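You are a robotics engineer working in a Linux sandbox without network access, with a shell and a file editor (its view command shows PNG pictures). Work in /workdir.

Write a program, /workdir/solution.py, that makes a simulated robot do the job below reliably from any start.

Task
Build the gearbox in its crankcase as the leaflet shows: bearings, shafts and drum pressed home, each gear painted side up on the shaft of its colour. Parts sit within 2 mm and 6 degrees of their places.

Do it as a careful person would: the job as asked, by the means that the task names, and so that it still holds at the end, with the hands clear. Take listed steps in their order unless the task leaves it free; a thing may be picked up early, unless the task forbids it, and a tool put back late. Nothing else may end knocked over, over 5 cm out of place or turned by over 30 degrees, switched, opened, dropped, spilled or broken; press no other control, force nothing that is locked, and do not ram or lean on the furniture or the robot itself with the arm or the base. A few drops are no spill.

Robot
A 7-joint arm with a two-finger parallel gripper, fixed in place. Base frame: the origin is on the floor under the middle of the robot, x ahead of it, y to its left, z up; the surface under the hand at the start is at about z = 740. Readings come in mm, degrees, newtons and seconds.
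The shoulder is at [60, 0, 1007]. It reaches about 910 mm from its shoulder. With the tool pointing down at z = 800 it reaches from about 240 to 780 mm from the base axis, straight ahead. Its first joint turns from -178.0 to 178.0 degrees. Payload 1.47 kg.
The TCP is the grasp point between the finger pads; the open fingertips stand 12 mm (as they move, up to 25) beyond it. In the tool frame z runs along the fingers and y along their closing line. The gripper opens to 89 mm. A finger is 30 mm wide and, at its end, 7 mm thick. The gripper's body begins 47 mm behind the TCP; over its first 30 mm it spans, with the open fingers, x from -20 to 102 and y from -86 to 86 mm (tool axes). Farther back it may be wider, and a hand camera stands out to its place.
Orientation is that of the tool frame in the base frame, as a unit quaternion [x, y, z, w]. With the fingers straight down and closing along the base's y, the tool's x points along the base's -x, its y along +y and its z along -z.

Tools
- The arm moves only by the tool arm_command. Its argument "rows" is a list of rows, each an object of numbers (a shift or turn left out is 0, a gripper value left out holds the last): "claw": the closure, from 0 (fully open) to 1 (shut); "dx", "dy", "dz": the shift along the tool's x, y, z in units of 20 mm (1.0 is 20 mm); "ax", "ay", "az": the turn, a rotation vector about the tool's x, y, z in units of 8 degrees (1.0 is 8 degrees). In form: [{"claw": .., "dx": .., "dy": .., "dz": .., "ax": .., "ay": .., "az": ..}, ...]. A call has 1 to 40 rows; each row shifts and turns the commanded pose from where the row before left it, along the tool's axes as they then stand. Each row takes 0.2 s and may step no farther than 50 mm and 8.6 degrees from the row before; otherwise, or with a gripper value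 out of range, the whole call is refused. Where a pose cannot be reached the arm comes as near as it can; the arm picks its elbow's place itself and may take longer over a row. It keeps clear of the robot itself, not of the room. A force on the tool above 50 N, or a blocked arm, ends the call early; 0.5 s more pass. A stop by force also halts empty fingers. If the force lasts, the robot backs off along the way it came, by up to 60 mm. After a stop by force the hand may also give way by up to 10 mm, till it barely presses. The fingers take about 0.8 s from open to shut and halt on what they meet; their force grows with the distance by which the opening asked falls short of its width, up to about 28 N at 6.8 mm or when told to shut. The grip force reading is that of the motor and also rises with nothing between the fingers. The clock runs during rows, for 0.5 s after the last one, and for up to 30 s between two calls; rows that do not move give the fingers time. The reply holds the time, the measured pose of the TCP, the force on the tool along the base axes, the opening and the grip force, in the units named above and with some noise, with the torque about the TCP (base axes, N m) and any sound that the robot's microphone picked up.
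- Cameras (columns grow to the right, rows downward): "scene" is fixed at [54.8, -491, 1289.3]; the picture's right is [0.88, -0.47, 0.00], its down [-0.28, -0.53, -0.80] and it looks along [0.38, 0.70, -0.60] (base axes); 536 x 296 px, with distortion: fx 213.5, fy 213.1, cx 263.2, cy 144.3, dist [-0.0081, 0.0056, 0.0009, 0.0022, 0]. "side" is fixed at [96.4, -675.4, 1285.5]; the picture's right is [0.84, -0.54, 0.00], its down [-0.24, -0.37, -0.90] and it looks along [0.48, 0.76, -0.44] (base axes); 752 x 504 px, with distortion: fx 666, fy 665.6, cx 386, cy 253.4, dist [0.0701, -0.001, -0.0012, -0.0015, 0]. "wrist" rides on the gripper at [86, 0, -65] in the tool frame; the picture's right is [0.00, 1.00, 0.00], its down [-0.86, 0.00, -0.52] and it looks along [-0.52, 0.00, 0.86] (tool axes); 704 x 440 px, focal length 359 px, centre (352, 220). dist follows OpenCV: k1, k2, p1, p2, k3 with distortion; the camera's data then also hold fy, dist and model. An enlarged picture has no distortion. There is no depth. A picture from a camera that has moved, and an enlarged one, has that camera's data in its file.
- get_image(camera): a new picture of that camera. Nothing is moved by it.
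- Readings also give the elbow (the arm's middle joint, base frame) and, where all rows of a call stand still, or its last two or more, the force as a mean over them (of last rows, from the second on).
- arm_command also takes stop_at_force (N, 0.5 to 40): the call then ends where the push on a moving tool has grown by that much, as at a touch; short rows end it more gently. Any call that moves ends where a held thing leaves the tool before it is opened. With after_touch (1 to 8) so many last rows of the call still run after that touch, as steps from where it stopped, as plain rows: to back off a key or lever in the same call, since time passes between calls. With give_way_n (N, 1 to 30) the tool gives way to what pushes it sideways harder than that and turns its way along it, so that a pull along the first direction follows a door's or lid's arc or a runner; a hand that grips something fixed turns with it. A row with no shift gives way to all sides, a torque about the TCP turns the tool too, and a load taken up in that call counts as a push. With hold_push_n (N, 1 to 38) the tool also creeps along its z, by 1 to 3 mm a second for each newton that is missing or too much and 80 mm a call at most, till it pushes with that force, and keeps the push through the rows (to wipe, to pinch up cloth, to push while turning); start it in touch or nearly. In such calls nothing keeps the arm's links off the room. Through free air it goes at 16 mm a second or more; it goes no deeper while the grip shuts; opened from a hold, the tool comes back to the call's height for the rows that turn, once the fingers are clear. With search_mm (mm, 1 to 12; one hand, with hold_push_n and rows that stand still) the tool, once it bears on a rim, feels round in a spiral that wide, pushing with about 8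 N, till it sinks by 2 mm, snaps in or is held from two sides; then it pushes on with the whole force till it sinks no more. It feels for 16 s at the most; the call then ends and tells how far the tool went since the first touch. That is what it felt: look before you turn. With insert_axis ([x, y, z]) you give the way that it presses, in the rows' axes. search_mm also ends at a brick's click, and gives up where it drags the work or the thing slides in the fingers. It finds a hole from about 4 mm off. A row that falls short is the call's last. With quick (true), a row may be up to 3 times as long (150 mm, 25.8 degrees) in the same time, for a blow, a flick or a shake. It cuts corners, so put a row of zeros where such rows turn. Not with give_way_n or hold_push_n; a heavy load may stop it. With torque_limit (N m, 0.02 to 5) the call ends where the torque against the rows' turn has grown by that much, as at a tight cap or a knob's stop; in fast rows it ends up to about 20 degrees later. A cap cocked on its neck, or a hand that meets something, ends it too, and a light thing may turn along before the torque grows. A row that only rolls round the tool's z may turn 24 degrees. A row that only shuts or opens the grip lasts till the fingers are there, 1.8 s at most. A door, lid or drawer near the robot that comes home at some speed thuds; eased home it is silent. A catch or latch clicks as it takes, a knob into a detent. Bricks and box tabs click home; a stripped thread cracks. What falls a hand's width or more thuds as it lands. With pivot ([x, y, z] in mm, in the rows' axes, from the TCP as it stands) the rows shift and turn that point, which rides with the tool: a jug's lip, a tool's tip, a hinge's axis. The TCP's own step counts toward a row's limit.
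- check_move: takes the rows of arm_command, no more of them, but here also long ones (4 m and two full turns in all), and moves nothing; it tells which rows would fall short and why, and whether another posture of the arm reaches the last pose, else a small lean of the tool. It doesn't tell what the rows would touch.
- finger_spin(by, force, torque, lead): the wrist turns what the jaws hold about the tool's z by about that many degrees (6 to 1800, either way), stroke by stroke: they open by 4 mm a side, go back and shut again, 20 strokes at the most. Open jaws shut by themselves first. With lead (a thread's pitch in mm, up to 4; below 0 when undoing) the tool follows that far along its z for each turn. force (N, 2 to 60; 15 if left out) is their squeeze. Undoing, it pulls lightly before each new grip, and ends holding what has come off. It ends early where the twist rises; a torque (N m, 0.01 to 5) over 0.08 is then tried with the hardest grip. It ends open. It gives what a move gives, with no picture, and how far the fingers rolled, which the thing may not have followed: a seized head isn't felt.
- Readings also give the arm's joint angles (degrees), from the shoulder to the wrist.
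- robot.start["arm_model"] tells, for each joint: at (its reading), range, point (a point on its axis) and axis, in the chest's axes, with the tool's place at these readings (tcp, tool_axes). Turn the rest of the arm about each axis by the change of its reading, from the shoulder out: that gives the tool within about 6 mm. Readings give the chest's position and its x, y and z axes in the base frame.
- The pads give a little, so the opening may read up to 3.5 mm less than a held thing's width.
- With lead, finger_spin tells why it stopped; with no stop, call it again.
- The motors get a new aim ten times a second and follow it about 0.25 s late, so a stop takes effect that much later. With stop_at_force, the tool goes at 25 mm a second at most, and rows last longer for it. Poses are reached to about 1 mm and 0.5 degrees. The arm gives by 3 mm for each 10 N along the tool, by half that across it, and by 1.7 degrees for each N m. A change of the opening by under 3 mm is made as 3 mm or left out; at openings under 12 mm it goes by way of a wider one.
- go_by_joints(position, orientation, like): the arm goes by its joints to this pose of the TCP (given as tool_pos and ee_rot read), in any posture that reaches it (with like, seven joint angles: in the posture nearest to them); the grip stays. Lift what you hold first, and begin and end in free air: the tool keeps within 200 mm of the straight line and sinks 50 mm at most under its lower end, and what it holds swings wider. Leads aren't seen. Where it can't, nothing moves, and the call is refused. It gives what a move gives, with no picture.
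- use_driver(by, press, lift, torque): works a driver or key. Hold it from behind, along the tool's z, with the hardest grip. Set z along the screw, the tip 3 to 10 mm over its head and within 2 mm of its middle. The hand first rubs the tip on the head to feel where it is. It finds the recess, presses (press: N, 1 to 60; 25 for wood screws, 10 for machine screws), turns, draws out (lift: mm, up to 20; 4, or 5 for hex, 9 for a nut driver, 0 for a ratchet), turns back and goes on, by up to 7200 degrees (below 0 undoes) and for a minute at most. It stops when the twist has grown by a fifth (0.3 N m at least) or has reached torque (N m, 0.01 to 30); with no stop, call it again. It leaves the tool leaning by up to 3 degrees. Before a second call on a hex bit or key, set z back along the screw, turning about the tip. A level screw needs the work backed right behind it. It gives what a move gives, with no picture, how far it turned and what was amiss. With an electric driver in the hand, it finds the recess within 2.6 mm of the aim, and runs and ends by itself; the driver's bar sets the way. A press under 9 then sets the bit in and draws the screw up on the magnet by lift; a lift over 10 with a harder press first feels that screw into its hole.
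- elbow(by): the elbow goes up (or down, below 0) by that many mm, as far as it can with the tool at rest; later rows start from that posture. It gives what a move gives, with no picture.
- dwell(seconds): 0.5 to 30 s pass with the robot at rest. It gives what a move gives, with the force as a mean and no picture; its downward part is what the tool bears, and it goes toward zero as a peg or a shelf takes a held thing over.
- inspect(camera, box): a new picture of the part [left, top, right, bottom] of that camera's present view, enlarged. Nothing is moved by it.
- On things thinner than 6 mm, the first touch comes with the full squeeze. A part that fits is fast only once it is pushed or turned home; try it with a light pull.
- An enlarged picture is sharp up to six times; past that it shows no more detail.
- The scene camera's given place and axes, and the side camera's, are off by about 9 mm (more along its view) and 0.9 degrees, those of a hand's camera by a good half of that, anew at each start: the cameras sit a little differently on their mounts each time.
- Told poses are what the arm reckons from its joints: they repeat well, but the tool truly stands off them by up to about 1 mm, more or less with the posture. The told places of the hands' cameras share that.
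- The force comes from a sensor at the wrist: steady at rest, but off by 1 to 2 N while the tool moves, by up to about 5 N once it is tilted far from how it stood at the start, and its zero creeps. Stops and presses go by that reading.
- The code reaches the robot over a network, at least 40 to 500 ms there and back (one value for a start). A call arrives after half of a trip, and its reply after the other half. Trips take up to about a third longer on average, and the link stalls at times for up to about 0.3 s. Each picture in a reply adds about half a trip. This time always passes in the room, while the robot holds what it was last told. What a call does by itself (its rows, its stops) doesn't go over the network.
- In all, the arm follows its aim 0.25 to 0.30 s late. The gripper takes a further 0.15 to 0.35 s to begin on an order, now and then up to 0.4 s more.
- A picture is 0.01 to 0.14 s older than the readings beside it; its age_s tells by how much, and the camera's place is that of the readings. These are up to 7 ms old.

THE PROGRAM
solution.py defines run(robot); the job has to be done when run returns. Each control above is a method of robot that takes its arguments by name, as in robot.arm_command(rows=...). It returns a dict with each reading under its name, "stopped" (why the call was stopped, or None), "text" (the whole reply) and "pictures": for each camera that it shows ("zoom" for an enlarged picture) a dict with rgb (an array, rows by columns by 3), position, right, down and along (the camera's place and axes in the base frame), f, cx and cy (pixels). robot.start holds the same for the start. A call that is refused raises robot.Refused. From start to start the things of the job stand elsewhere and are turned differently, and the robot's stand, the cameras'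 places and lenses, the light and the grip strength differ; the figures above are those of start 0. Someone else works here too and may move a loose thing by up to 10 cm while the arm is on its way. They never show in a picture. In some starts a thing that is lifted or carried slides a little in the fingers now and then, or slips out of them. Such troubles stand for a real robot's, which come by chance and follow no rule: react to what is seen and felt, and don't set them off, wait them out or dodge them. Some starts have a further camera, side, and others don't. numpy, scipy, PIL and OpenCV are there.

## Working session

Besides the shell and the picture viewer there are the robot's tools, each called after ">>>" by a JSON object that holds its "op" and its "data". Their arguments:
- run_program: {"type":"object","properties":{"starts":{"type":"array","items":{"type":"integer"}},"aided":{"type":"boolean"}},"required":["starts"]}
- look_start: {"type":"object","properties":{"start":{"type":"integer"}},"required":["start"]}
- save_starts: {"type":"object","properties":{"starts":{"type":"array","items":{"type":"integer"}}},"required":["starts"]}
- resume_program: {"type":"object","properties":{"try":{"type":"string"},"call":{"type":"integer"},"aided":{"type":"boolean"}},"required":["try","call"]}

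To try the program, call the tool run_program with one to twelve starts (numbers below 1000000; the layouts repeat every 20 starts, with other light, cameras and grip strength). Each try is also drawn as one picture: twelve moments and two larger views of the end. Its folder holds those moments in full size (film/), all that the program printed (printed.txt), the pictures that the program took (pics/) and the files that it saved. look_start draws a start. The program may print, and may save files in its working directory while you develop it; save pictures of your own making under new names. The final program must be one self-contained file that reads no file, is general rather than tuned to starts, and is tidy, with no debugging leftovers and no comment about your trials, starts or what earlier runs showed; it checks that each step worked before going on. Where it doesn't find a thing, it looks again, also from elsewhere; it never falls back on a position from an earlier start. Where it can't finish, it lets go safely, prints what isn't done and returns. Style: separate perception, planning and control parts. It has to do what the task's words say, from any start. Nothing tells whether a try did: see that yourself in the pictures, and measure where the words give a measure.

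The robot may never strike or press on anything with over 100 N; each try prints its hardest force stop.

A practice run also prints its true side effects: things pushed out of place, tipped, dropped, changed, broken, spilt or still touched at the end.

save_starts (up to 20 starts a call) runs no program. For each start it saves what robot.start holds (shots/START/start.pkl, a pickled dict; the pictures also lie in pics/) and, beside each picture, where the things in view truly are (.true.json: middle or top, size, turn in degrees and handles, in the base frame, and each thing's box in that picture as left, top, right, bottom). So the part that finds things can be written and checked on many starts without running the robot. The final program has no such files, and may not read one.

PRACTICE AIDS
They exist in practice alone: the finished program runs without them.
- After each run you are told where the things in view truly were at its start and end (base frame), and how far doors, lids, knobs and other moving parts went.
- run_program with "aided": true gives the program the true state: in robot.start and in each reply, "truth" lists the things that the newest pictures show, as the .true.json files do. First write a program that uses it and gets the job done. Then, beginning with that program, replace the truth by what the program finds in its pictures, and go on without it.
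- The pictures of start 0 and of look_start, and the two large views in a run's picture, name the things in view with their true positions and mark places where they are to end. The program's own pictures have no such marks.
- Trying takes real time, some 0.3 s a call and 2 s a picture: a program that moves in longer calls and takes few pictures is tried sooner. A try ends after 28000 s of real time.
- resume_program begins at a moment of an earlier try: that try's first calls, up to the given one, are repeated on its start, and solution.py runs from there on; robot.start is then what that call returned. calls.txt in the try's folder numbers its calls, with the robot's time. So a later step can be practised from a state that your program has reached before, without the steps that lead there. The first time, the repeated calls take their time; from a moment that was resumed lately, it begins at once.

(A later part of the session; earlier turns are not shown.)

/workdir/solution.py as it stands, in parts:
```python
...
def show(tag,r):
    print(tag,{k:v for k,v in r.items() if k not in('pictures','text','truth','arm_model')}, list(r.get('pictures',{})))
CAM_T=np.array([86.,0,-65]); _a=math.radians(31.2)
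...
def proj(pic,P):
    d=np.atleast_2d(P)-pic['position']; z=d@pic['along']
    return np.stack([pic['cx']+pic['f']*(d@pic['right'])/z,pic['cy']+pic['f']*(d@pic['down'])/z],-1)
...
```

View /workdir/tmp/a.png

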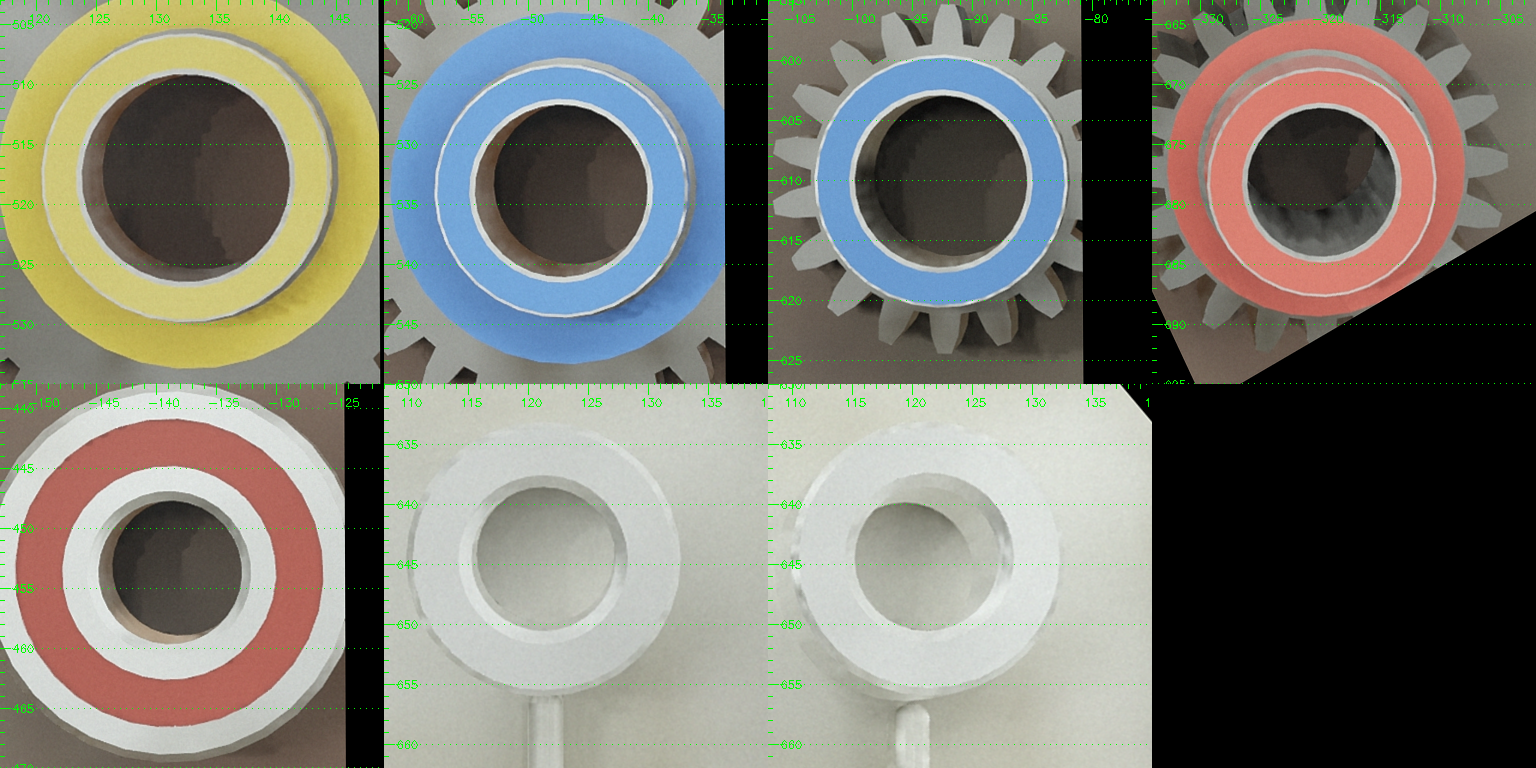

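View /workdir/tmp/b.png

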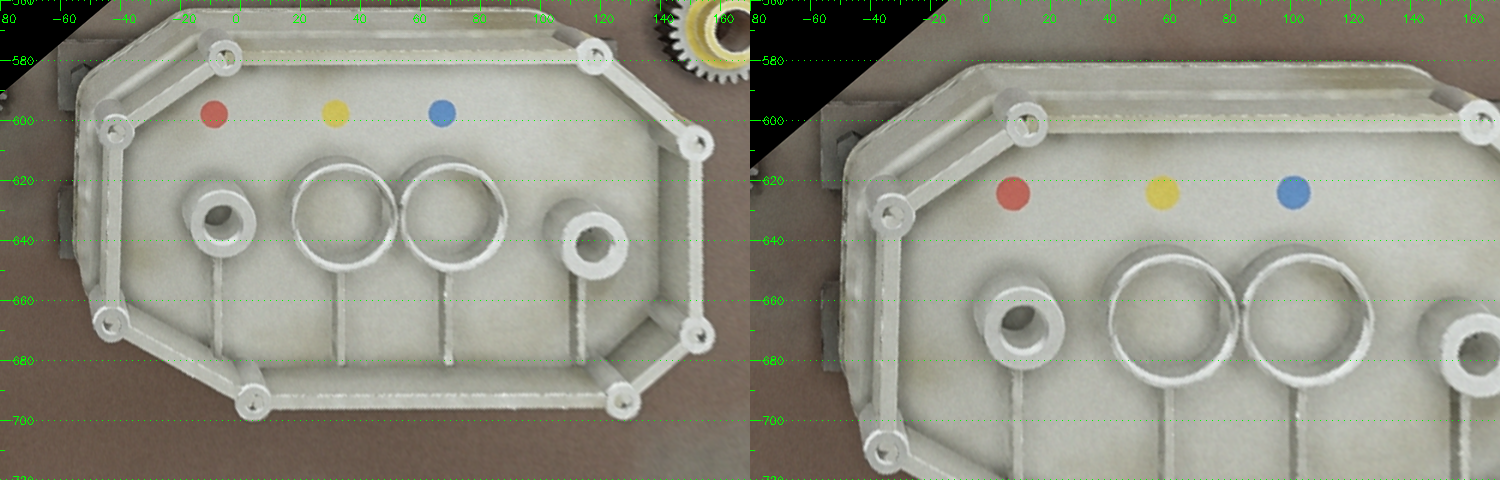

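```bash
cd /workdir
mkdir -p src; cat > src/a_geom.py <<'E'
import math
import numpy as np
import cv2
from scipy.optimize import least_squares
from scipy.spatial.transform import Rotation

UP = np.array([0.0, 0.0, 1.0])
FINGERS_DOWN = np.diag([-1.0, 1.0, -1.0])
FULL_OPENING = 89.0
TIP_REACH = ([0, 18, 27, 36, 44, 53, 71, 89], [25.3, 25.3, 25.1, 24.6, 23.7, 22.6, 18.5, 12.3])


def tip_reach(opening):
    return float(np.interp(opening, *TIP_REACH))


def turn(rotvec_degrees):
    return Rotation.from_rotvec(rotvec_degrees, degrees=True).as_matrix()


def tool_axes(yaw, pitch=0.0, roll=0.0):
    return Rotation.from_euler("ZYX", [yaw, -pitch, roll], degrees=True).as_matrix() @ FINGERS_DOWN


def bearing_of(point):
    return math.degrees(math.atan2(point[1], point[0] - 60.0))


class Pose:
    def __init__(self, pos, yaw, pitch=0.0, roll=0.0):
        self.pos = np.array(pos, float)
        self.angles = np.array([yaw, pitch, roll], float)
        self.axes = tool_axes(yaw, pitch, roll)

    @classmethod
    def from_axes(cls, pos, axes, near_yaw):
        yaw, pitch, roll = Rotation.from_matrix(axes @ FINGERS_DOWN).as_euler("ZYX", degrees=True)
        return cls(pos, near_yaw + (yaw - near_yaw + 180) % 360 - 180, -pitch, roll)

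    def at(self, pos):
        return Pose(pos, *self.angles)

    def shifted(self, shift):
        return self.at(self.pos + shift)

    def raised(self, height):
        return self.at(self.pos + height * UP)

    def at_height(self, z):
        return self.at([self.pos[0], self.pos[1], z])

    def towards(self, other, share):
        return Pose(self.pos + share * (other.pos - self.pos), *(self.angles + share * (other.angles - self.angles)))

    def to_base(self, point):
        return self.pos + np.asarray(point) @ self.axes.T

    def to_tool(self, point):
        return (np.asarray(point) - self.pos) @ self.axes
E
cat > src/b_cam.py <<'E'


class View:
    def __init__(self, position, axes, f, cx, cy, rgb=None, hand=None):
        self.position, self.axes, self.f, self.centre = position, axes, f, np.array([cx, cy])
        self.rgb, self.hand, self._channels = rgb, hand, {}

    def project(self, points):
        local = (np.asarray(points, float) - self.position) @ self.axes
        return self.centre + self.f * local[..., :2] / np.maximum(local[..., 2:], 1e-6)

    def depth(self, point):
        return float((np.asarray(point, float) - self.position) @ self.axes[:, 2])

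    def rays(self, pixels):
        flat = (np.asarray(pixels, float) - self.centre) / self.f
        return np.concatenate([flat, np.ones(flat.shape[:-1] + (1,))], -1) @ self.axes.T

    def on_plane(self, pixels, origin, normal=UP):
        rays = self.rays(pixels)
        return self.position + rays * (((origin - self.position) @ normal) / (rays @ normal))[..., None]

    def channel(self, name):
        if name not in self._channels:
            weights = {"red": (1, -2, 1), "yellow": (0, 1, -1), "blue": (-1, 0, 1), "grey": (0.3, 0.4, 0.3)}[name]
            self._channels[name] = cv2.GaussianBlur(self.rgb.astype(np.float32) @ np.float32(weights), (0, 0), 0.8)
        return self._channels[name]

    def sample(self, name, points):
        pixels = (self.project(points) - 0.5).astype(np.float32)
        return cv2.remap(self.channel(name), pixels[..., 0], pixels[..., 1], cv2.INTER_LINEAR, borderValue=float("nan"))


class HandCamera:
    PLACE = np.array([86.0, 0.0, -65.0])
    AXES = turn([0, -31.15, 0]) @ turn([0, 0, 90])

    def __init__(self, robot, arm):
        self.robot, self.arm = robot, arm
        first = robot.start["pictures"]["wrist"]
        self.lens = (first["f"], first["cx"], first["cy"])
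        self.size = np.array(first["rgb"].shape[1::-1])
        self.place, self.axes = self.PLACE.copy(), self.AXES.copy()
        self.gaps = []

    def view_from(self, pose):
        return View(pose.to_base(self.place), pose.axes @ self.axes, *self.lens, hand=pose)

    def _view(self, picture):
        axes = np.stack([picture[k] for k in ("right", "down", "along")], 1)
        axes = Rotation.from_matrix(axes).as_matrix() @ self.AXES.T
        pos = picture["position"] - axes @ self.PLACE
        self.gaps.append(pos - self.arm.pose.pos)
        hand = Pose.from_axes(pos - np.median(self.gaps, 0), axes, self.arm.pose.angles[0])
        return View(hand.to_base(self.place), axes @ self.axes, picture["f"], picture["cx"], picture["cy"], picture["rgb"], hand)

    def wide(self):
        return self._view(self.robot.get_image(camera="wrist")["pictures"]["wrist"])

    def zoom(self, point, radius):
        view = self.view_from(self.arm.pose)
        half = self.size / 2 * np.clip(radius * view.f / max(view.depth(point), 1.0) / (self.size[1] / 2), 1 / 6, 0.98)
        middle = np.clip(view.project(point), half, self.size - half)
        box = [int(round(v)) for v in (*(middle - half), *(middle + half))]
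        return self._view(self.robot.inspect(camera="wrist", box=box)["pictures"]["zoom"])

    def pose_to_see(self, point, distance, yaw, pitch, row=0.4):
        pose = Pose([0, 0, 0], yaw, pitch)
        view = self.view_from(pose)
        ray = view.rays(self.size * [0.5, row])
        return pose.at(point - distance * ray / np.linalg.norm(ray) - view.position)

    def calibrate(self, sightings, points):
        names = list(points)

        def misses(x):
            out = []
            for view, name, pixel in sightings:
                trial = View(view.hand.to_base(self.PLACE + x[:3]), view.hand.axes @ turn(x[3:6]) @ self.AXES, view.f, *view.centre)
                point = x[6 + 3 * names.index(name):][:3]
                out += list((trial.project(point) - pixel) * trial.depth(point) / view.f)
            return np.r_[out, x[:3] * 0.01, x[3:6] * 0.1]

        fit = least_squares(misses, np.r_[np.zeros(6), np.ravel([points[n] for n in names])], loss="soft_l1", f_scale=0.3)
        self.place, self.axes = self.PLACE + fit.x[:3], turn(fit.x[3:6]) @ self.AXES
        return dict(zip(names, fit.x[6:].reshape(-1, 3))), float(np.sqrt(np.mean(fit.fun[:-6] ** 2)))


def plane_axes(normal):
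    first = np.cross([0.0, 1.0, 0.0] if abs(normal[1]) < 0.9 else [1.0, 0.0, 0.0], normal)
    first /= np.linalg.norm(first)
    return first, np.cross(normal, first)


def find_ring(view, colour, rings, centre, normal, reach, step=0.4):
    inner, outer = rings
    e1, e2 = plane_axes(normal)
    n, m = int((reach + outer + 3) / step), int((outer + 3) / step)
    span = np.arange(-n, n + 1) * step
    plane = np.nan_to_num(view.sample(colour, centre + span[:, None, None] * e1 + span[None, :, None] * e2))
    r = np.hypot(*np.mgrid[-m:m + 1, -m:m + 1]) * step
    paint = ((r >= inner) & (r <= outer)).astype(np.float32)
    bare = (((r < inner - 0.5) & (r > inner - 4)) if inner else (r > outer + 0.7) & (r < outer + 3)).astype(np.float32)
    score = cv2.filter2D(plane, -1, paint / paint.sum() - bare / bare.sum())[m:-m, m:-m]
    i, j = np.unravel_index(np.argmax(score), score.shape)
    return centre + span[i + m] * e1 + span[j + m] * e2, float(score[i, j])


def fit_circles(view, colour, circles, centre, normal, free):
    angles = np.linspace(0, 2 * np.pi, 72, endpoint=False)
    centre, normal = np.array(centre, float), np.array(normal, float)
    for window in (1.2, 0.8, 0.5):
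        e1, e2 = plane_axes(normal)
        spokes = np.cos(angles)[:, None] * e1 + np.sin(angles)[:, None] * e2
        offsets = np.arange(-window, window + 0.01, 0.05)
        edges = []
        for radius, drop, sign in circles:
            points = centre - drop * normal + spokes[:, None] * (radius + offsets)[None, :, None]
            slope = np.nan_to_num(sign * np.gradient(view.sample(colour, points), 0.05, axis=1))
            slope = cv2.GaussianBlur(slope, (9, 1), 2.0)
            best = slope.argmax(1)
            strength = slope.max(1)
            good = (best > 0) & (best < len(offsets) - 1) & (strength > max(25.0, 0.3 * np.percentile(strength, 80)))
            edges.append(view.project(points[np.arange(len(angles)), best][good]))
        if sum(map(len, edges)) < 24:
            return None

        def unpack(x):
            if free == "plane":
                return centre + x[0] * e1 + x[1] * e2, normal
            tilted = normal + (x[3] * e1 + x[4] * e2 if free == "pose" else 0)
            return centre + x[:3], tilted / np.linalg.norm(tilted)

        def misses(x):
            c, n = unpack(x)
            return np.concatenate([np.linalg.norm(view.on_plane(e, c - drop * n, n) - (c - drop * n), axis=1) - radius
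                                   for e, (radius, drop, _) in zip(edges, circles)])

        fit = least_squares(misses, np.zeros({"plane": 2, "place": 3, "pose": 5}[free]), loss="cauchy", f_scale=0.1)
        centre, normal = unpack(fit.x)
    return centre, normal, float(np.sum(np.abs(fit.fun) < 0.2) / (len(angles) * len(circles))), float(np.median(np.abs(fit.fun)))


def find_dots(view, height):
    found = {}
    for colour in ("red", "yellow", "blue"):
        plane = view.channel(colour)
        base = float(np.median(plane))
        count, labels, stats, middles = cv2.connectedComponentsWithStats((plane > base + 40).astype(np.uint8))
        found[colour] = []
        for k in range(1, count):
            x, y, w, h, area = stats[k]
            if area < 12 or x == 0 or y == 0 or x + w == plane.shape[1] or y + h == plane.shape[0]:
                continue
            rows, cols = np.nonzero(labels == k)
            flat = view.on_plane(np.stack([cols, rows], 1) + 0.5, height * UP)[:, :2]
            spread = 2 * np.sqrt(np.linalg.eigvalsh(np.cov(flat.T)))
            if 3 < spread[0] and spread[1] < 6.5 and spread[1] < 1.35 * spread[0]:
                found[colour].append(middles[k] + 0.5)
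    return found
E
cat > src/c_arm.py <<'E'


class Arm:
    def __init__(self, robot):
        self.robot, self.claw = robot, 0.0
        self._read(robot.start, 180.0)
        self.aim = self.pose

    def _read(self, reply, near_yaw):
        self.reply = reply
        self.pose = Pose.from_axes(reply["tool_pos"], Rotation.from_quat(reply["ee_rot"]).as_matrix(), near_yaw)
        self.force = np.array(reply["ft_force"], float)
        self.opening, self.grip = reply["grip_width"], reply["grasp_force"]

    def _row(self, start, end):
        shift = start.to_tool(end.pos) / 20.0
        spin = Rotation.from_matrix(start.axes.T @ end.axes).as_rotvec(degrees=True) / 8.0
        return dict(zip(("claw", "dx", "dy", "dz", "ax", "ay", "az"), map(float, (self.claw, *shift, *spin))))

    def _send(self, path, **options):
        rows = [self._row(a, b) for a, b in zip([self.aim] + path, path)]
        self._read(self.robot.arm_command(rows=rows, **options), path[-1].angles[0])
        self.aim = path[-1]
        return self.reply["stopped"]

    def move(self, *poses, step=35.0, rest=1):
        path = []
        for start, end in zip((self.aim,) + poses, poses):
            rows = max(np.linalg.norm(end.pos - start.pos) / step, np.abs(end.angles - start.angles).sum() / 8.0)
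            count = max(1, math.ceil(rows))
            path += [start.towards(end, (k + 1) / count) for k in range(count)]
        path += [path[-1]] * rest
        for first in range(0, len(path), 40):
            if self._send(path[first:first + 40]) or np.linalg.norm(self.pose.pos - self.aim.pos) > 4:
                self.aim = self.pose
                return False
        self.aim = self.aim.towards(self.pose, 0.2)
        return True

    def feel(self, shift, force, step=1.5):
        start, length = self.aim, np.linalg.norm(shift)
        count = int(np.clip(math.ceil(length / step), 1, 40))
        stopped = self._send([start.shifted(shift * (k + 1) / count) for k in range(count)], stop_at_force=force)
        if stopped:
            self.aim = start.shifted(shift * ((self.pose.pos - start.pos) @ shift) / length ** 2)
        return bool(stopped)

    def rest(self, rows=2, **options):
        return self._send([self.aim] * rows, **options)

    def open_to(self, opening):
        self.claw = float(np.clip(1 - opening / FULL_OPENING, 0, 1))
        self.rest(3)

    def jump(self, pose, like):
        self._read(self.robot.go_by_joints(position=pose.pos.tolist(), orientation=Rotation.from_matrix(pose.axes).as_quat().tolist(), like=like), pose.angles[0])
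        self.aim = pose
E
cat > dev.py <<'E'


# ---- dev harness
import pickle as _pk
_LOG=open('log.txt','w'); _VIEWS=[]
def log(*a):
    print(*[np.round(x,2).tolist() if isinstance(x,np.ndarray) else (round(x,2) if isinstance(x,float) else x) for x in a],file=_LOG,flush=True)
class Rec:
    def __init__(s,r): s._r=r; s.start=r.start; s.Refused=r.Refused; s.n=0
    def __getattr__(s,k):
        def f(**kw):
            s.n+=1; r=getattr(s._r,k)(**kw); s.last=r
            o={a:b for a,b in kw.items() if a not in('rows','camera')}
            if 'rows' in kw: o['n']=len(kw['rows'])
            if 'tool_pos' in r:
                p=Pose.from_axes(r['tool_pos'],Rotation.from_quat(r['ee_rot']).as_matrix(),180)
                extra=[l for l in r['text'].split('\n') if not l.startswith(('time_s','tool_pos','ee_rot','ft_force','moment','grip_w','grasp_f','joint','elbow','chest','stopped in row'))]
                log('  #%d'%s.n,r['time_s'],k[:3],o,r['tool_pos'],np.round(p.angles,1).tolist(),'F',r['ft_force'],'M',r['moment'],'w',r['grip_width'],r['grasp_force'],(r['stopped'] or '')[:48],*extra)
            else: log('  #%d'%s.n,k,o)
            return r
        return f
def keep(tag,v):
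    _VIEWS.append(tag); _pk.dump(dict(tag=tag,position=v.position,axes=v.axes,f=v.f,centre=v.centre,rgb=v.rgb,hand=(v.hand.pos,v.hand.angles)),open('v%03d_%s.pkl'%(len(_VIEWS),tag),'wb')); return v
E
cat > e5.py <<'E'
def calib(arm,cam):
    arm.jump(Pose([480,0,980],90),[0,0,0,110,0,70,90])
    mid=np.array([604,35,785.]); S=[]; pts={'red':[604,-5,785],'yellow':[604,37,785],'blue':[604,75,785]}
    for yaw,pitch,d,row in [(270,0,190,.4),(270,-25,200,.3),(180,0,220,.3),(90,20,220,.45),(90,-25,200,.3),(90,0,320,.25),(90,0,190,.4)]:
        arm.move(cam.pose_to_see(mid,d,yaw,pitch,row),rest=3); v=keep('cal',cam.zoom(mid,62)); D=find_dots(v,785)
        for c in pts:
            px=v.project(pts[c]); cand=sorted(D[c],key=lambda p:np.linalg.norm(p-px))
            if cand: S.append((v,c,cand[0]))
    P,rms=cam.calibrate(S,pts); log('cal',len(S),rms,cam.place,Rotation.from_matrix(cam.axes@cam.AXES.T).as_rotvec(degrees=True),*P.values(),np.array(cam.gaps)); return P
BEAR=[(9.03,0,1),(12.68,0,-1)]
def run(robot):
    robot=Rec(robot); arm=Arm(robot); cam=HandCamera(robot,arm)
    P=calib(arm,cam); floor=P['yellow'][2]; table=floor-44.6
    for k,(xy,dot) in enumerate([((452,-139),'blue'),((686,-114),'yellow')]):
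        top=np.array([*xy,table+10]); yaw=90 if k==0 else 30
        g=Pose([*xy,table+3+tip_reach(32)],yaw)
        arm.claw=1-50/89; arm.move(arm.aim.at_height(880),g.at_height(880),g.raised(45),rest=3)
        v=keep('pre',cam.zoom(top,28)); c,s=find_ring(v,'red',(9,12.7),top,UP,20); log('ring',c,s)
        for fr in ('pose','place','plane'):
            r=fit_circles(v,'red',BEAR,c,UP,fr); log(fr,*r)
        g=g.at([*r[0][:2],g.pos[2]]); arm.move(g.raised(14)); arm.feel(g.pos-arm.aim.pos,6,3); arm.open_to(0)
        held=arm.pose.to_tool(r[0]); log('held',held)
        seat=P[dot]+[32,0,0]
        arm.move(g.at_height(860),Pose([*seat[:2],860],90),Pose([*seat[:2],floor+12+10+held[2]],90),rest=3)
        v=keep('hand',cam.zoom(arm.pose.to_base(held),20)); c,s=find_ring(v,'red',(9,12.7),v.hand.to_base(held),UP,8); log('ring',c,s)
        for fr in ('pose','plane','place'):
            r=fit_circles(v,'red',BEAR,c,UP,fr); log(fr,v.hand.to_tool(r[0]),r[1]@v.hand.axes,*r[2:])
        held=v.hand.to_tool(r[0]); p=Pose([0,0,0],90); home=p.at(seat+10*UP-p.to_base(held)); log('home',home.pos)
        arm.move(home.raised(10),rest=3)
        arm.feel(-12*UP,6,1); arm.rest(3)
        for i in range(4):
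            arm._send([arm.aim.raised(-1),arm.aim.raised(-2)]+[arm.aim.raised(-2)]*3)
        arm.open_to(44); arm.move(home.raised(30)); 
        v=keep('placed',cam.zoom(seat+10*UP,25)); c,s=find_ring(v,'red',(9,12.7),seat+10*UP,UP,8); r=fit_circles(v,'red',BEAR,c,UP,'pose'); log('placed',r[0]-seat,*r[1:])
        arm.open_to(12); arm.move(Pose(seat+(10+25.3+8)*UP,90)); arm.feel(-12*UP,4,1); arm.rest(3)
        for i in range(6):
            arm._send([arm.aim.raised(-1),arm.aim.raised(-2)]+[arm.aim.raised(-2)]*3)
            if arm.force[2]>40: break
        arm.move(home.raised(30)); arm.open_to(50)
        v=keep('pressed',cam.zoom(seat+10*UP,25)); c,s=find_ring(v,'red',(9,12.7),seat+10*UP,UP,8); r=fit_circles(v,'red',BEAR,c,UP,'pose'); log('pressed',r[0]-seat,*r[1:])
    arm.move(arm.aim.at_height(900))
E
cat > build.sh <<'E'
#!/bin/bash
cd /workdir; cat src/*.py "$@" > solution.py; python3 -m py_compile solution.py
E
chmod +x build.sh; ./build.sh dev.py e5.py; python3 -c "
exec(open('solution.py').read().split('# ---- dev')[0]); print(HandCamera.AXES.T.round(3))"
```

```text
[[ 0.     1.     0.   ]
 [-0.856  0.    -0.517]
 [-0.517  0.     0.856]]
```

>>> {"op": "run_program", "data": {"starts": [0]}}

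```text
start 0: the program ran to its end; ended at 132 s after 76 calls; force stops 0; side effects: none; picture: runs/006_start0/film.png
truly, at the start (base frame, mm): biggest yellow-ringed gear middle [729.0, 323.0, 746.0], turned -121.0 degrees; big yellow-ringed gear middle [517.0, 132.0, 746.0], turned -128.0 degrees; small yellow-ringed gear middle [585.0, 210.0, 746.0], turned -95.0 degrees; smallest yellow-ringed gear middle [510.0, 366.0, 746.0], turned -124.0 degrees; small blue-ringed gear middle [609.0, -93.0, 746.0], turned -81.0 degrees; medium blue-ringed gear middle [538.0, 280.0, 746.0], turned -55.0 degrees; big blue-ringed gear middle [532.0, -48.0, 746.0], turned -76.0 degrees; red-ringed gear middle [676.0, -320.0, 746.0], turned -88.0 degrees; gearbox bearing middle [686.0, -114.0, 745.0], turned -112.0 degrees; gearbox bearing middle [452.0, -139.0, 745.0], turned -71.0 degrees; mainshaft middle [740.0, -140.0, 793.0], turned -90.0 degrees; countershaft middle [740.0, -190.0, 787.0], turned -90.0 degrees; kick-start spindle middle [740.0, -240.0, 778.0], turned -90.0 degrees; shift drum middle [740.0, -295.0, 782.0], turned -90.0 degrees
truly, at the end (base frame, mm): biggest yellow-ringed gear middle [729.0, 323.0, 746.0], turned -121.0 degrees; big yellow-ringed gear middle [517.0, 132.0, 746.0], turned -128.0 degrees; small yellow-ringed gear middle [585.0, 210.0, 746.0], turned -95.0 degrees; smallest yellow-ringed gear middle [510.0, 366.0, 746.0], turned -124.0 degrees; small blue-ringed gear middle [609.0, -93.0, 746.0], turned -81.0 degrees; medium blue-ringed gear middle [538.0, 280.0, 746.0], turned -55.0 degrees; big blue-ringed gear middle [532.0, -48.0, 746.0], turned -76.0 degrees; red-ringed gear middle [676.0, -320.0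, 746.0], turned -88.0 degrees; gearbox bearing middle [635.0, 37.0, 790.0], turned -49.0 degrees; gearbox bearing middle [635.0, 75.0, 791.0], turned -79.0 degrees; mainshaft middle [740.0, -140.0, 793.0], turned -90.0 degrees; countershaft middle [740.0, -190.0, 787.0], turned -90.0 degrees; kick-start spindle middle [740.0, -240.0, 778.0], turned -90.0 degrees; shift drum middle [740.0, -295.0, 782.0], turned -90.0 degrees; leaflet middle [918.0, 101.0, 873.0], turned -94.0 degrees
```

```bash
cd /workdir; sed -n '16,200p' runs/006_start0/log.txt | grep -v " inspect " | cut -c1-420
```

```text
cal 21 0.19 [87.72, 7.42, -68.77] [-0.14, 0.44, -0.84] [602.99, -4.5, 784.44] [602.45, 37.8, 784.5] [602.0, 74.93, 784.43] [[0.72, -0.25, -0.1], [0.72, -0.1, 0.36], [1.19, -0.49, 0.18], [1.05, -1.12, 0.34], [0.92, -1.3, 0.2], [0.95, -1.02, 0.14], [0.88, -0.64, 0.21]]
  #16 33.6 arm {'n': 13} [451.8, -139.4, 812.5] [90.0, 0.2, 0.0] F [-0.1, -0.2, 0.1] M [0.03, -0.01, 0.0] w 50.0 0.1  mean force: [0.26, -0.19, -0.42]
ring [452.8, -139.4, 749.9] 62.88
pose [452.84, -138.43, 748.69] [0.0, 0.01, 1.0] 1.0 0.1
place [452.86, -138.21, 748.34] [0.0, 0.0, 1.0] 0.99 0.1
plane [452.71, -139.33, 749.9] [0.0, 0.0, 1.0] 0.62 0.15
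  #18 35.0 arm {'n': 2} [452.4, -139.3, 781.6] [90.0, 0.2, 0.0] F [0.0, 0.0, 0.1] M [0.01, -0.01, 0.0] w 50.0 0.1 
  #19 36.7 arm {'stop_at_force': 6, 'n': 5} [452.6, -139.3, 767.5] [90.0, 0.2, 0.0] F [0.2, -0.2, -0.4] M [0.03, 0.03, 0.0] w 50.0 0.1 
  #20 38.6 arm {'n': 3} [452.6, -139.3, 767.6] [90.0, 0.2, 0.0] F [0.2, -0.1, -0.2] M [0.03, 0.02, 0.0] w 31.2 27.9  mean force: [0.16, -0.19, -0.15]
held [0.08, -0.11, 17.7]
  #21 42.6 arm {'n': 17} [633.9, 74.8, 823.8] [90.0, 0.2, 0.0] F [0.1, 0.0, -0.5] M [0.0, 0.02, 0.0] w 31.2 28.0  mean force: [0.25, -0.09, -0.59]
ring [634.17, 74.42, 806.31] 50.37
pose [-1.07, -0.19, 19.05] [-0.01, 0.0, -1.0] 0.92 0.1
plane [-0.04, -0.01, 17.7] [-0.0, -0.0, -1.0] 0.44 0.11
place [-1.5, -0.23, 19.49] [-0.0, -0.0, -1.0] 0.97 0.1
home [633.77, 73.43, 813.92]
  #23 44.4 arm {'n': 4} [633.4, 73.9, 823.9] [90.0, 0.2, 0.0] F [0.0, 0.2, -0.4] M [-0.01, 0.0, 0.0] w 31.2 27.7  mean force: [-0.09, 0.13, -0.49]
  #24 47.4 arm {'stop_at_force': 6, 'n': 12} [634.5, 73.9, 817.7] [90.0, 0.2, -0.2] F [2.7, 1.1, 0.3] M [0.0, -0.03, -0.01] w 31.2 28.0 stopped in row 12: the force on the tool changed
  #25 48.7 arm {'n': 3} [634.5, 73.9, 817.8] [90.0, 0.2, -0.2] F [2.5, 1.1, 0.8] M [0.0, -0.03, 0.0] w 31.2 27.6  mean force: [2.5, 1.02, 0.87]
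  #26 50.4 arm {'n': 5} [634.4, 73.8, 817.8] [90.0, 0.2, -0.2] F [2.3, 1.2, 2.6] M [0.01, -0.03, 0.0] w 31.2 28.0  mean force: [2.46, 1.33, 2.69]
  #27 52.1 arm {'n': 5} [635.0, 74.1, 817.1] [90.2, 0.2, -0.3] F [1.7, 1.3, 4.8] M [0.0, 0.02, 0.0] w 31.2 28.0  mean force: [1.76, 1.24, 4.7]
  #28 53.8 arm {'n': 5} [635.1, 74.4, 816.7] [90.2, 0.2, -0.3] F [0.8, 1.8, 6.9] M [0.0, 0.0, 0.0] w 31.2 27.6  mean force: [0.53, 1.71, 7.22]
  #29 55.5 arm {'n': 5} [635.2, 74.4, 816.7] [90.2, 0.2, -0.3] F [-1.5, 1.5, 10.5] M [0.0, 0.12, 0.02] w 31.2 28.0  mean force: [-1.1, 1.58, 10.49]
  #30 57.6 arm {'n': 3} [635.1, 74.4, 816.8] [90.2, 0.2, -0.3] F [0.0, 0.0, -0.2] M [0.01, 0.0, 0.0] w 44.4 0.1  mean force: [0.32, 0.19, 0.08]
  #31 58.7 arm {'n': 2} [633.8, 73.1, 843.8] [90.1, -0.2, -0.1] F [0.1, 0.0, -0.2] M [0.0, 0.02, -0.01] w 44.4 0.1 
placed [1.23, 1.27, 10.3] [0.0, 0.01, 1.0] 0.99 0.09
  #33 60.9 arm {'n': 3} [633.8, 73.2, 843.6] [90.1, -0.2, 0.0] F [0.1, 0.1, -0.4] M [-0.01, 0.02, -0.01] w 12.4 0.1  mean force: [0.14, -0.03, -0.39]
  #34 62.0 arm {'n': 2} [633.9, 74.9, 827.3] [90.1, -0.2, 0.0] F [-0.2, -0.3, 0.0] M [0.05, -0.03, -0.01] w 12.4 0.0 
  #35 64.7 arm {'stop_at_force': 4, 'n': 12} [634.0, 74.9, 821.4] [90.1, -0.2, 0.0] F [-0.1, 0.1, 0.6] M [0.01, 0.01, 0.0] w 12.4 0.1 stopped in row 10: the force on the tool changed
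  #36 66.0 arm {'n': 3} [634.1, 74.8, 821.4] [90.1, -0.2, 0.0] F [-0.1, 0.2, 0.2] M [-0.02, 0.0, 0.0] w 12.4 0.0  mean force: [-0.05, 0.2, 0.41]
  #37 67.7 arm {'n': 5} [634.1, 75.0, 821.4] [90.1, -0.2, -0.2] F [0.4, -0.3, 2.8] M [0.02, 0.05, 0.0] w 12.4 0.1  mean force: [0.34, -0.3, 2.77]
  #38 69.4 arm {'n': 5} [634.4, 75.0, 821.3] [90.1, -0.2, -0.1] F [-2.9, -0.5, 6.8] M [0.01, 0.11, 0.01] w 12.4 0.1  mean force: [-2.87, -0.43, 6.75]
  #39 71.0 arm {'n': 5} [634.4, 75.0, 821.2] [90.1, -0.2, -0.2] F [-3.5, -0.8, 9.5] M [-0.02, 0.13, 0.0] w 12.4 0.5  mean force: [-3.37, -0.87, 9.53]
  #40 72.8 arm {'n': 5} [634.5, 75.0, 821.2] [90.1, -0.2, -0.2] F [-5.0, -1.2, 12.8] M [0.0, 0.18, -0.01] w 12.8 1.5  mean force: [-4.98, -1.13, 12.79]
  #41 75.0 arm {'n': 5} [638.1, 75.3, 821.1] [90.0, -0.2, -0.6] F [0.0, -0.8, 13.0] M [0.06, 0.11, 0.0] w 12.0 0.1  mean force: [-2.11, -0.81, 13.72]
  #42 76.7 arm {'n': 5} [638.1, 75.3, 821.1] [90.0, -0.2, -0.7] F [-0.9, -0.9, 15.9] M [0.02, 0.13, 0.0] w 12.0 0.1  mean force: [-0.87, -1.05, 15.71]
  #43 77.8 arm {'n': 2} [633.7, 73.8, 844.4] [90.0, 0.1, -0.1] F [0.2, -0.2, -0.2] M [0.04, 0.03, 0.0] w 12.0 0.1 
  #44 79.9 arm {'n': 3} [633.5, 73.6, 844.0] [90.0, 0.2, 0.0] F [0.4, 0.1, -0.3] M [-0.01, 0.06, 0.0] w 50.0 0.1  mean force: [0.25, -0.24, -0.25]
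pressed [1.1, 1.27, 10.34] [0.01, 0.01, 1.0] 0.99 0.06
  #46 83.8 arm {'n': 15} [685.1, -114.4, 812.6] [29.9, 0.1, 0.2] F [0.2, -0.2, -0.2] M [0.03, 0.02, 0.0] w 50.0 0.0  mean force: [0.18, -0.31, -0.25]
ring [686.0, -113.2, 749.9] 68.37
pose [686.52, -113.0, 748.96] [0.01, 0.0, 1.0] 0.85 0.11
place [686.74, -112.89, 748.58] [0.0, 0.0, 1.0] 0.85 0.11
plane [685.93, -113.27, 749.9] [0.0, 0.0, 1.0] 0.51 0.17
  #48 85.2 arm {'n': 2} [685.8, -113.0, 780.8] [29.9, -0.1, 0.1] F [0.0, 0.0, -0.3] M [0.0, 0.0, -0.01] w 50.0 0.0 
  #49 86.9 arm {'stop_at_force': 6, 'n': 5} [686.1, -113.2, 767.3] [29.9, -0.1, 0.1] F [-0.1, -0.1, -0.2] M [0.03, -0.02, 0.0] w 50.0 0.2 
  #50 88.8 arm {'n': 3} [686.0, -113.1, 767.3] [29.9, 0.1, 0.2] F [-0.2, 0.3, 0.1] M [-0.03, -0.02, 0.0] w 31.6 27.7  mean force: [-0.16, 0.08, -0.04]
held [0.16, -0.18, 17.4]
  #51 92.7 arm {'n': 16} [634.0, 38.6, 823.7] [89.8, -0.1, 0.2] F [0.1, 0.1, -0.4] M [-0.02, 0.0, 0.0] w 31.6 28.1  mean force: [0.27, 0.07, -0.51]
ring [634.81, 37.55, 806.18] 44.46
pose [-0.67, -0.23, 18.94] [-0.01, -0.0, -1.0] 0.93 0.1
plane [1.24, 0.03, 17.41] [0.0, 0.0, -1.0] 0.47 0.08
place [-1.2, -0.27, 19.49] [0.0, 0.0, -1.0] 0.93 0.1
home [634.18, 36.59, 813.99]
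  #53 94.4 arm {'n': 4} [634.2, 36.3, 823.4] [89.8, -0.1, 0.2] F [0.0, 0.0, -0.5] M [0.01, 0.0, 0.01] w 31.6 28.6  mean force: [0.13, 0.06, -0.4]
  #54 97.6 arm {'stop_at_force': 6, 'n': 12} [635.0, 37.6, 816.9] [90.0, 0.1, -0.1] F [1.0, 2.1, 0.1] M [0.03, -0.06, 0.0] w 31.6 27.8 stopped in row 12: the force on the tool changed
  #55 98.8 arm {'n': 3} [635.0, 37.6, 816.9] [90.0, 0.1, -0.1] F [1.5, 1.9, 0.1] M [0.09, 0.0, 0.0] w 31.6 28.0  mean force: [1.18, 2.11, 0.1]
  #56 100.5 arm {'n': 5} [635.0, 37.6, 816.8] [90.0, 0.1, -0.1] F [-0.1, 2.3, 3.3] M [0.05, 0.01, 0.0] w 31.6 28.5  mean force: [0.05, 2.24, 3.31]
  #57 102.2 arm {'n': 5} [635.0, 37.6, 816.8] [90.0, 0.1, -0.1] F [-2.0, 2.2, 6.6] M [0.04, 0.07, -0.01] w 31.6 27.3  mean force: [-1.98, 2.17, 6.73]
  #58 103.9 arm {'n': 5} [635.2, 37.6, 816.8] [90.0, 0.1, -0.1] F [-3.6, 2.1, 10.0] M [0.03, 0.14, -0.02] w 31.6 28.1  mean force: [-3.72, 2.08, 10.02]
  #59 105.6 arm {'n': 5} [635.3, 37.6, 816.8] [89.9, 0.1, -0.1] F [-5.4, 2.1, 13.2] M [0.02, 0.22, -0.04] w 31.6 27.5  mean force: [-5.53, 2.09, 13.36]
  #60 107.7 arm {'n': 3} [635.4, 37.4, 816.7] [89.9, 0.2, 0.0] F [-0.1, -0.2, -0.1] M [0.03, -0.01, 0.0] w 43.6 0.1  mean force: [-0.25, 0.39, -0.06]
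  #61 109.0 arm {'n': 3} [634.3, 36.2, 844.2] [89.9, 0.1, -0.1] F [0.1, 0.1, -0.1] M [-0.01, 0.01, 0.0] w 43.6 0.0 
placed [0.81, 0.83, 10.22] [0.0, 0.01, 1.0] 1.0 0.09
  #63 111.2 arm {'n': 3} [634.3, 36.4, 844.0] [89.9, 0.2, 0.0] F [0.3, 0.1, -0.2] M [-0.02, 0.04, 0.0] w 11.6 0.2  mean force: [0.12, -0.08, -0.14]
  #64 112.3 arm {'n': 2} [634.4, 37.5, 827.4] [89.9, 0.2, 0.0] F [0.2, -0.1, -0.1] M [0.02, 0.01, 0.0] w 11.6 0.1 
  #65 114.8 arm {'stop_at_force': 4, 'n': 12} [634.5, 37.5, 821.5] [89.9, 0.2, 0.0] F [-0.1, -0.1, 0.4] M [0.01, 0.01, 0.0] w 11.6 0.0 stopped in row 10: the force on the tool changed
  #66 116.1 arm {'n': 3} [634.5, 37.4, 821.5] [89.9, 0.2, 0.0] F [0.0, -0.1, 0.0] M [0.02, 0.0, 0.0] w 11.6 0.1  mean force: [-0.06, -0.03, 0.18]
  #67 117.8 arm {'n': 5} [635.0, 37.5, 821.4] [89.9, 0.1, -0.1] F [-1.1, 0.1, 3.3] M [-0.01, 0.03, -0.01] w 11.6 0.1  mean force: [-1.09, 0.03, 3.23]
  #68 119.5 arm {'n': 5} [634.9, 37.6, 821.4] [89.9, 0.1, -0.2] F [-1.9, -0.6, 6.2] M [0.0, 0.04, 0.0] w 11.6 0.0  mean force: [-1.78, -0.46, 6.1]
  #69 121.2 arm {'n': 5} [635.0, 37.5, 821.3] [89.9, 0.1, -0.2] F [-3.6, -0.7, 9.3] M [-0.02, 0.1, -0.01] w 11.6 0.6  mean force: [-3.52, -0.61, 9.37]
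  #70 122.9 arm {'n': 5} [635.2, 37.9, 821.2] [89.9, 0.1, -0.2] F [-5.4, -0.5, 12.8] M [-0.07, 0.16, -0.01] w 12.0 2.0  mean force: [-5.34, -0.68, 12.72]
  #71 124.6 arm {'n': 5} [635.4, 37.9, 821.1] [89.9, 0.1, -0.1] F [-7.2, -0.6, 16.1] M [-0.06, 0.24, -0.01] w 12.4 3.0  mean force: [-7.18, -0.73, 16.12]
  #72 126.9 arm {'n': 5} [637.7, 37.9, 819.9] [90.2, 0.1, -0.4] F [-2.6, -0.6, 15.6] M [0.03, 0.2, 0.03] w 12.0 0.4  mean force: [-6.09, -0.6, 17.59] heard: snap
  #73 128.0 arm {'n': 2} [634.2, 36.7, 844.6] [90.2, 0.1, -0.1] F [-0.2, -0.2, 0.0] M [0.02, -0.03, 0.0] w 12.0 0.0 
  #74 129.9 arm {'n': 3} [634.2, 36.8, 843.5] [90.2, 0.1, -0.1] F [0.0, -0.1, 0.1] M [0.02, -0.01, 0.0] w 50.0 0.1  mean force: [-0.17, 0.03, 0.03]
pressed [1.03, 0.91, 9.02] [0.0, 0.01, 1.0] 1.0 0.06
  #76 131.5 arm {'n': 3} [634.0, 36.7, 899.8] [90.2, 0.1, -0.1] F [0.0, -0.1, -0.2] M [0.02, -0.01, 0.0] w 50.0 0.1 
```

```bash
cd /workdir
python3 - <<'E'
s=open('/workdir/src/b_cam.py').read()
s=s.replace("def calibrate(self, sightings, points):","def calibrate(self, sightings, points, height):").replace("return np.r_[out, x[:3] * 0.01, x[3:6] * 0.1]","return np.r_[out, x[8::3] - height, x[:3] * 0.01, x[3:6] * 0.1]")
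open('/workdir/src/b_cam.py','w').write(s)
E
cat > e6.py <<'E'
def calib(arm,cam):
    arm.jump(Pose([480,0,980],90),[0,0,0,110,0,70,90])
    mid=np.array([604,35,785.]); S=[]; pts={'red':[604,-5,785],'yellow':[604,37,785],'blue':[604,75,785]}
    arm.claw=0.9
    arm.move(Pose([635,56,860],90),Pose([635,56,826],90)); arm.feel(-14*UP,3,.7); arm.rest(3); floor=arm.pose.pos[2]-25.3-6.5; log('floor',floor)
    arm.claw=0
    arm.move(Pose([635,56,860],90))
    for yaw,z in [(270,890),(270,980),(180,890),(180,980),(90,980),(90,890)]:
        arm.move(Pose([604,35,z],yaw),rest=4); v=keep('cal',cam.zoom(mid,62)); D=find_dots(v,785)
        for c in pts:
            px=v.project(pts[c]); cand=sorted(D[c],key=lambda p:np.linalg.norm(p-px))
            if cand: S.append((v,c,cand[0]))
    P,rms=cam.calibrate(S,pts,floor); log('cal',len(S),rms,cam.place,Rotation.from_matrix(cam.axes@cam.AXES.T).as_rotvec(degrees=True),*P.values(),np.array(cam.gaps)); 
    arm.move(Pose([635,40,880],90),rest=4); v=keep('dots',cam.zoom(mid,58)); D=find_dots(v,floor)
    for c in pts:
        px=v.project(P[c]); P[c]=v.on_plane(min(D[c],key=lambda p:np.linalg.norm(p-px)),floor*UP)
    log('local',*P.values())
    return P
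RING={'bearing':('red',9.0,12.6),'yellow':('yellow',9.25,11.7),'blue':('blue',7.7,10.25),'red':('red',6.72,9.22),'main':('blue',0,4.5),'counter':('yellow',0,5.3),'spindle':('red',0,4.6)}
def see(cam,tag,kind,top,reach,normal=UP,rad=None):
    col,a,b=RING[kind]; v=keep(tag+'_'+kind,cam.zoom(top,rad or b+reach)); c,s=find_ring(v,col,(a,b),top,normal,reach)
    circ=[(b,0,-1)]+([(a,0,1)] if a else [])
    out={}
    for fr in ('plane','place','pose'):
        r=fit_circles(v,col,circ,c,normal,fr); out[fr]=r
        if r: log('   ',tag,kind,fr,r[0],v.hand.to_tool(r[0]),r[1],*r[2:])
    return v,out
def push(arm,limit=44):
    out=np.array([*(arm.aim.pos[:2]-[60,0]),0]); out/=np.linalg.norm(out)
    for i in range(12):
        d=-4*UP-2*out+0.3*np.array([*arm.force[:2],0])
        arm._send([arm.aim.shifted(d*k/3) for k in (1,2,3,3)])
        if 'snap' in arm.reply['text'] or arm.force[2]>limit-5: break
def run(robot):
    robot=Rec(robot); arm=Arm(robot); cam=HandCamera(robot,arm)
    P=calib(arm,cam); floor=P['yellow'][2]; table=floor-45
    seats={c:P[c]+[32.4,0,0] for c in P}; seats['drum']=P['yellow']+[40.5,84,0]
    def carry(target,held,pitch,z=900):
        p=Pose([0,0,0],90,pitch); h=p.at(target-p.to_base(held)); arm.move(arm.aim.at_height(z),h.at_height(z)); return h
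    for k,(xy,dot) in enumerate([((452,-139),'blue'),((686,-114),'yellow')]):
        top=np.array([*xy,table+10]); yaw=90 if k==0 else 30
        g=Pose([*xy,table+4+tip_reach(32)],yaw)
        arm.claw=1-50/89; arm.move(arm.aim.at_height(880),g.at_height(880),g.raised(45),rest=3)
        c=see(cam,'pre','bearing',top,12)[1]['plane'][0]
        g=g.at([*c[:2],g.pos[2]]); arm.move(g.raised(14)); arm.feel(g.pos-arm.aim.pos,6,3); arm.open_to(0)
        held=arm.pose.to_tool(c); log('held',held); seat=seats[dot]
        home=carry(seat+10*UP,held,0,860); arm.move(home.raised(12),rest=3); see(cam,'hand','bearing',arm.pose.to_base(held),5)
        arm.feel(-12*UP,6,1); arm.rest(3)
        arm.open_to(44); arm.move(home.raised(15)); 
        arm.open_to(8); arm.move(Pose(seat+(10+25.3+5)*UP,90)); arm.feel(-8*UP,4,1)
        if k==0: 
            arm.rest(30,hold_push_n=30); arm.aim=arm.pose
        else: push(arm)
        arm.move(home.raised(30)); arm.open_to(50); arm.move(home.raised(30)); see(cam,'pressed','bearing',seat+10*UP,5); log('seat',seat)
    def shaft(kind,y,length,depth,yaw,pitch,seat,w):
        top=np.array([740,y,table+4.5+length]); p=Pose([0,0,0],yaw,pitch); g=p.at(top-depth*UP-p.to_base([0,0,25.3]))
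        arm.claw=1-(w+22)/89; arm.move(arm.aim.at_height(930),g.shifted([-40,0,0]).at_height(930),g.raised(depth+12),rest=3)
        if kind!='drum': c=see(cam,'pre',kind,top,8)[1]['plane'][0]
        else: c=top+shift; keep('pre_drum',cam.zoom(top,30))
        g=g.shifted(c-top); arm.move(g.raised(depth+4)); arm.feel(g.pos-arm.aim.pos,6,4); arm.open_to(0)
        held=arm.pose.to_tool(c); log('held',held); arm.feel(14*UP,15,2); arm.move(arm.aim.shifted([-50,0,40]))
        home=carry(seat+length*UP,held,pitch,floor+105+length-held[2]*-1 if kind in('counter',) else 930 if kind=='main' else 960)
        arm.move(home.raised(16),rest=3)
        if kind!='drum': see(cam,'hand',kind,arm.pose.to_base(held),5)
        keep('foot_'+kind,cam.zoom(seat+12*UP,25)); keep('whole_'+kind,cam.wide()); log('home',home.pos)
        arm.feel(-17*UP,6,1); arm.rest(3); push(arm); arm.move(arm.pose,rest=2); arm.open_to(w+14); arm.move(home.raised(depth+12),rest=3)
        if kind!='drum': return see(cam,'placed',kind,seat+length*UP,5)[1]['plane'][0],c-top
    tops={}
    tops['blue'],_=shaft('main',-140,97.3,28,90,0,seats['blue']+0.5*UP,12)
    tops['yellow'],_=shaft('counter',-190,85.5,20,20,4,seats['yellow']+0.5*UP,13)
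    def gear(col,xy,dia,level,yaw=90,pitch=0):
        top=np.array([*xy,table+12]); p=Pose([0,0,0],yaw,pitch); g=p.at(np.array([*xy,table+2+15*math.sin(math.radians(pitch))])-p.to_base([0,0,tip_reach(dia)]))
        arm.claw=1-(dia+16)/89; arm.move(arm.aim.at_height(940),g.at_height(940).shifted([-30,0,0]),g.raised(45),rest=3)
        c=see(cam,'pre',col,top,10,rad=dia/2+4)[1]['plane'][0]
        g=g.shifted(c-top); arm.move(g.raised(14)); arm.feel(g.pos-arm.aim.pos,6,3); arm.open_to(0)
        held=arm.pose.to_tool(c); log('held',held); arm.move(arm.aim.raised(20),arm.aim.shifted([-40,-20,80]))
        home=carry(tops[col]+12*UP,held,pitch,940); arm.move(home.raised(6),rest=3); see(cam,'hand',col,arm.pose.to_base(held),5)
        goal=floor+11+12*level; log('goal z',home.pos[2]-(tops[col][2]-goal))
        arm.feel((goal-tops[col][2]-8)*UP,6,3); arm.rest(3); keep('down_'+col,cam.wide())
        arm.open_to(dia+10); arm.move(home.raised(10),rest=3); see(cam,'placed',col,np.array([*tops[col][:2],goal+12]),4,rad=30)
    gear('yellow',(729,323),55,0,60,9)
    gear('yellow',(517,132),48,1); gear('yellow',(585,210),42,2); gear('yellow',(510,366),36,3)
    gear('blue',(609,-93),27,1); gear('blue',(538,280),33,2); gear('blue',(532,-48),39,3)
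    tops['red'],shift=shaft('spindle',-240,67.7,25,0,6,seats['red']+0.5*UP,12)
    gear('red',(676,-320),30,0,10,0)
    shaft('drum',-295,75.5,12,-5,10,seats['drum']+.5*UP,14)
    arm.move(arm.aim.at_height(960),Pose([560,-40,920],90,30)); keep('end',cam.zoom(seats['yellow']+40*UP,80))
E
./build.sh dev.py e6.py
```

```text
(no output)
```

>>> {"op": "run_program", "data": {"starts": [0]}}

```text
start 0: the program ran to its end; ended at 457 s after 273 calls; force stops 0; side effects: none; picture: runs/007_start0/film.png
truly, at the start (base frame, mm): biggest yellow-ringed gear middle [729.0, 323.0, 746.0], turned -121.0 degrees; big yellow-ringed gear middle [517.0, 132.0, 746.0], turned -128.0 degrees; small yellow-ringed gear middle [585.0, 210.0, 746.0], turned -95.0 degrees; smallest yellow-ringed gear middle [510.0, 366.0, 746.0], turned -124.0 degrees; small blue-ringed gear middle [609.0, -93.0, 746.0], turned -81.0 degrees; medium blue-ringed gear middle [538.0, 280.0, 746.0], turned -55.0 degrees; big blue-ringed gear middle [532.0, -48.0, 746.0], turned -76.0 degrees; red-ringed gear middle [676.0, -320.0, 746.0], turned -88.0 degrees; gearbox bearing middle [686.0, -114.0, 745.0], turned -112.0 degrees; gearbox bearing middle [452.0, -139.0, 745.0], turned -71.0 degrees; mainshaft middle [740.0, -140.0, 793.0], turned -90.0 degrees; countershaft middle [740.0, -190.0, 787.0], turned -90.0 degrees; kick-start spindle middle [740.0, -240.0, 778.0], turned -90.0 degrees; shift drum middle [740.0, -295.0, 782.0], turned -90.0 degrees
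truly, at the end (base frame, mm): biggest yellow-ringed gear middle [635.0, 37.0, 803.0], turned -88.0 degrees; big yellow-ringed gear middle [635.0, 37.0, 815.0], turned -129.0 degrees; small yellow-ringed gear middle [635.0, 37.0, 827.0], turned -94.0 degrees; smallest yellow-ringed gear middle [635.0, 37.0, 839.0], turned -125.0 degrees; small blue-ringed gear middle [635.0, 75.0, 815.0], turned -80.0 degrees; medium blue-ringed gear middle [635.0, 75.0, 827.0], turned -56.0 degrees; big blue-ringed gear middle [635.0, 75.0, 839.0], turned -75.0 degrees; red-ringed gear middle [635.0, -5.0, 803.0], turned -9.0 degrees; gearbox bearing middle [635.0, 37.0, 790.0], turned -50.0 degrees; gearbox bearing middle [635.0, 75.0, 790.0], turned -72.0 degrees; mainshaft middle [635.0, 75.0, 834.0], turned -90.0 degrees; countershaft middle [635.0, 37.0, 828.0], turned -19.0 degrees; kick-start spindle middle [635.0, -6.0, 819.0], turned 1.0 degrees; shift drum middle [643.0, 121.0, 823.0], turned 6.0 degrees; leaflet middle [918.0, 101.0, 873.0], turned -94.0 degrees
```

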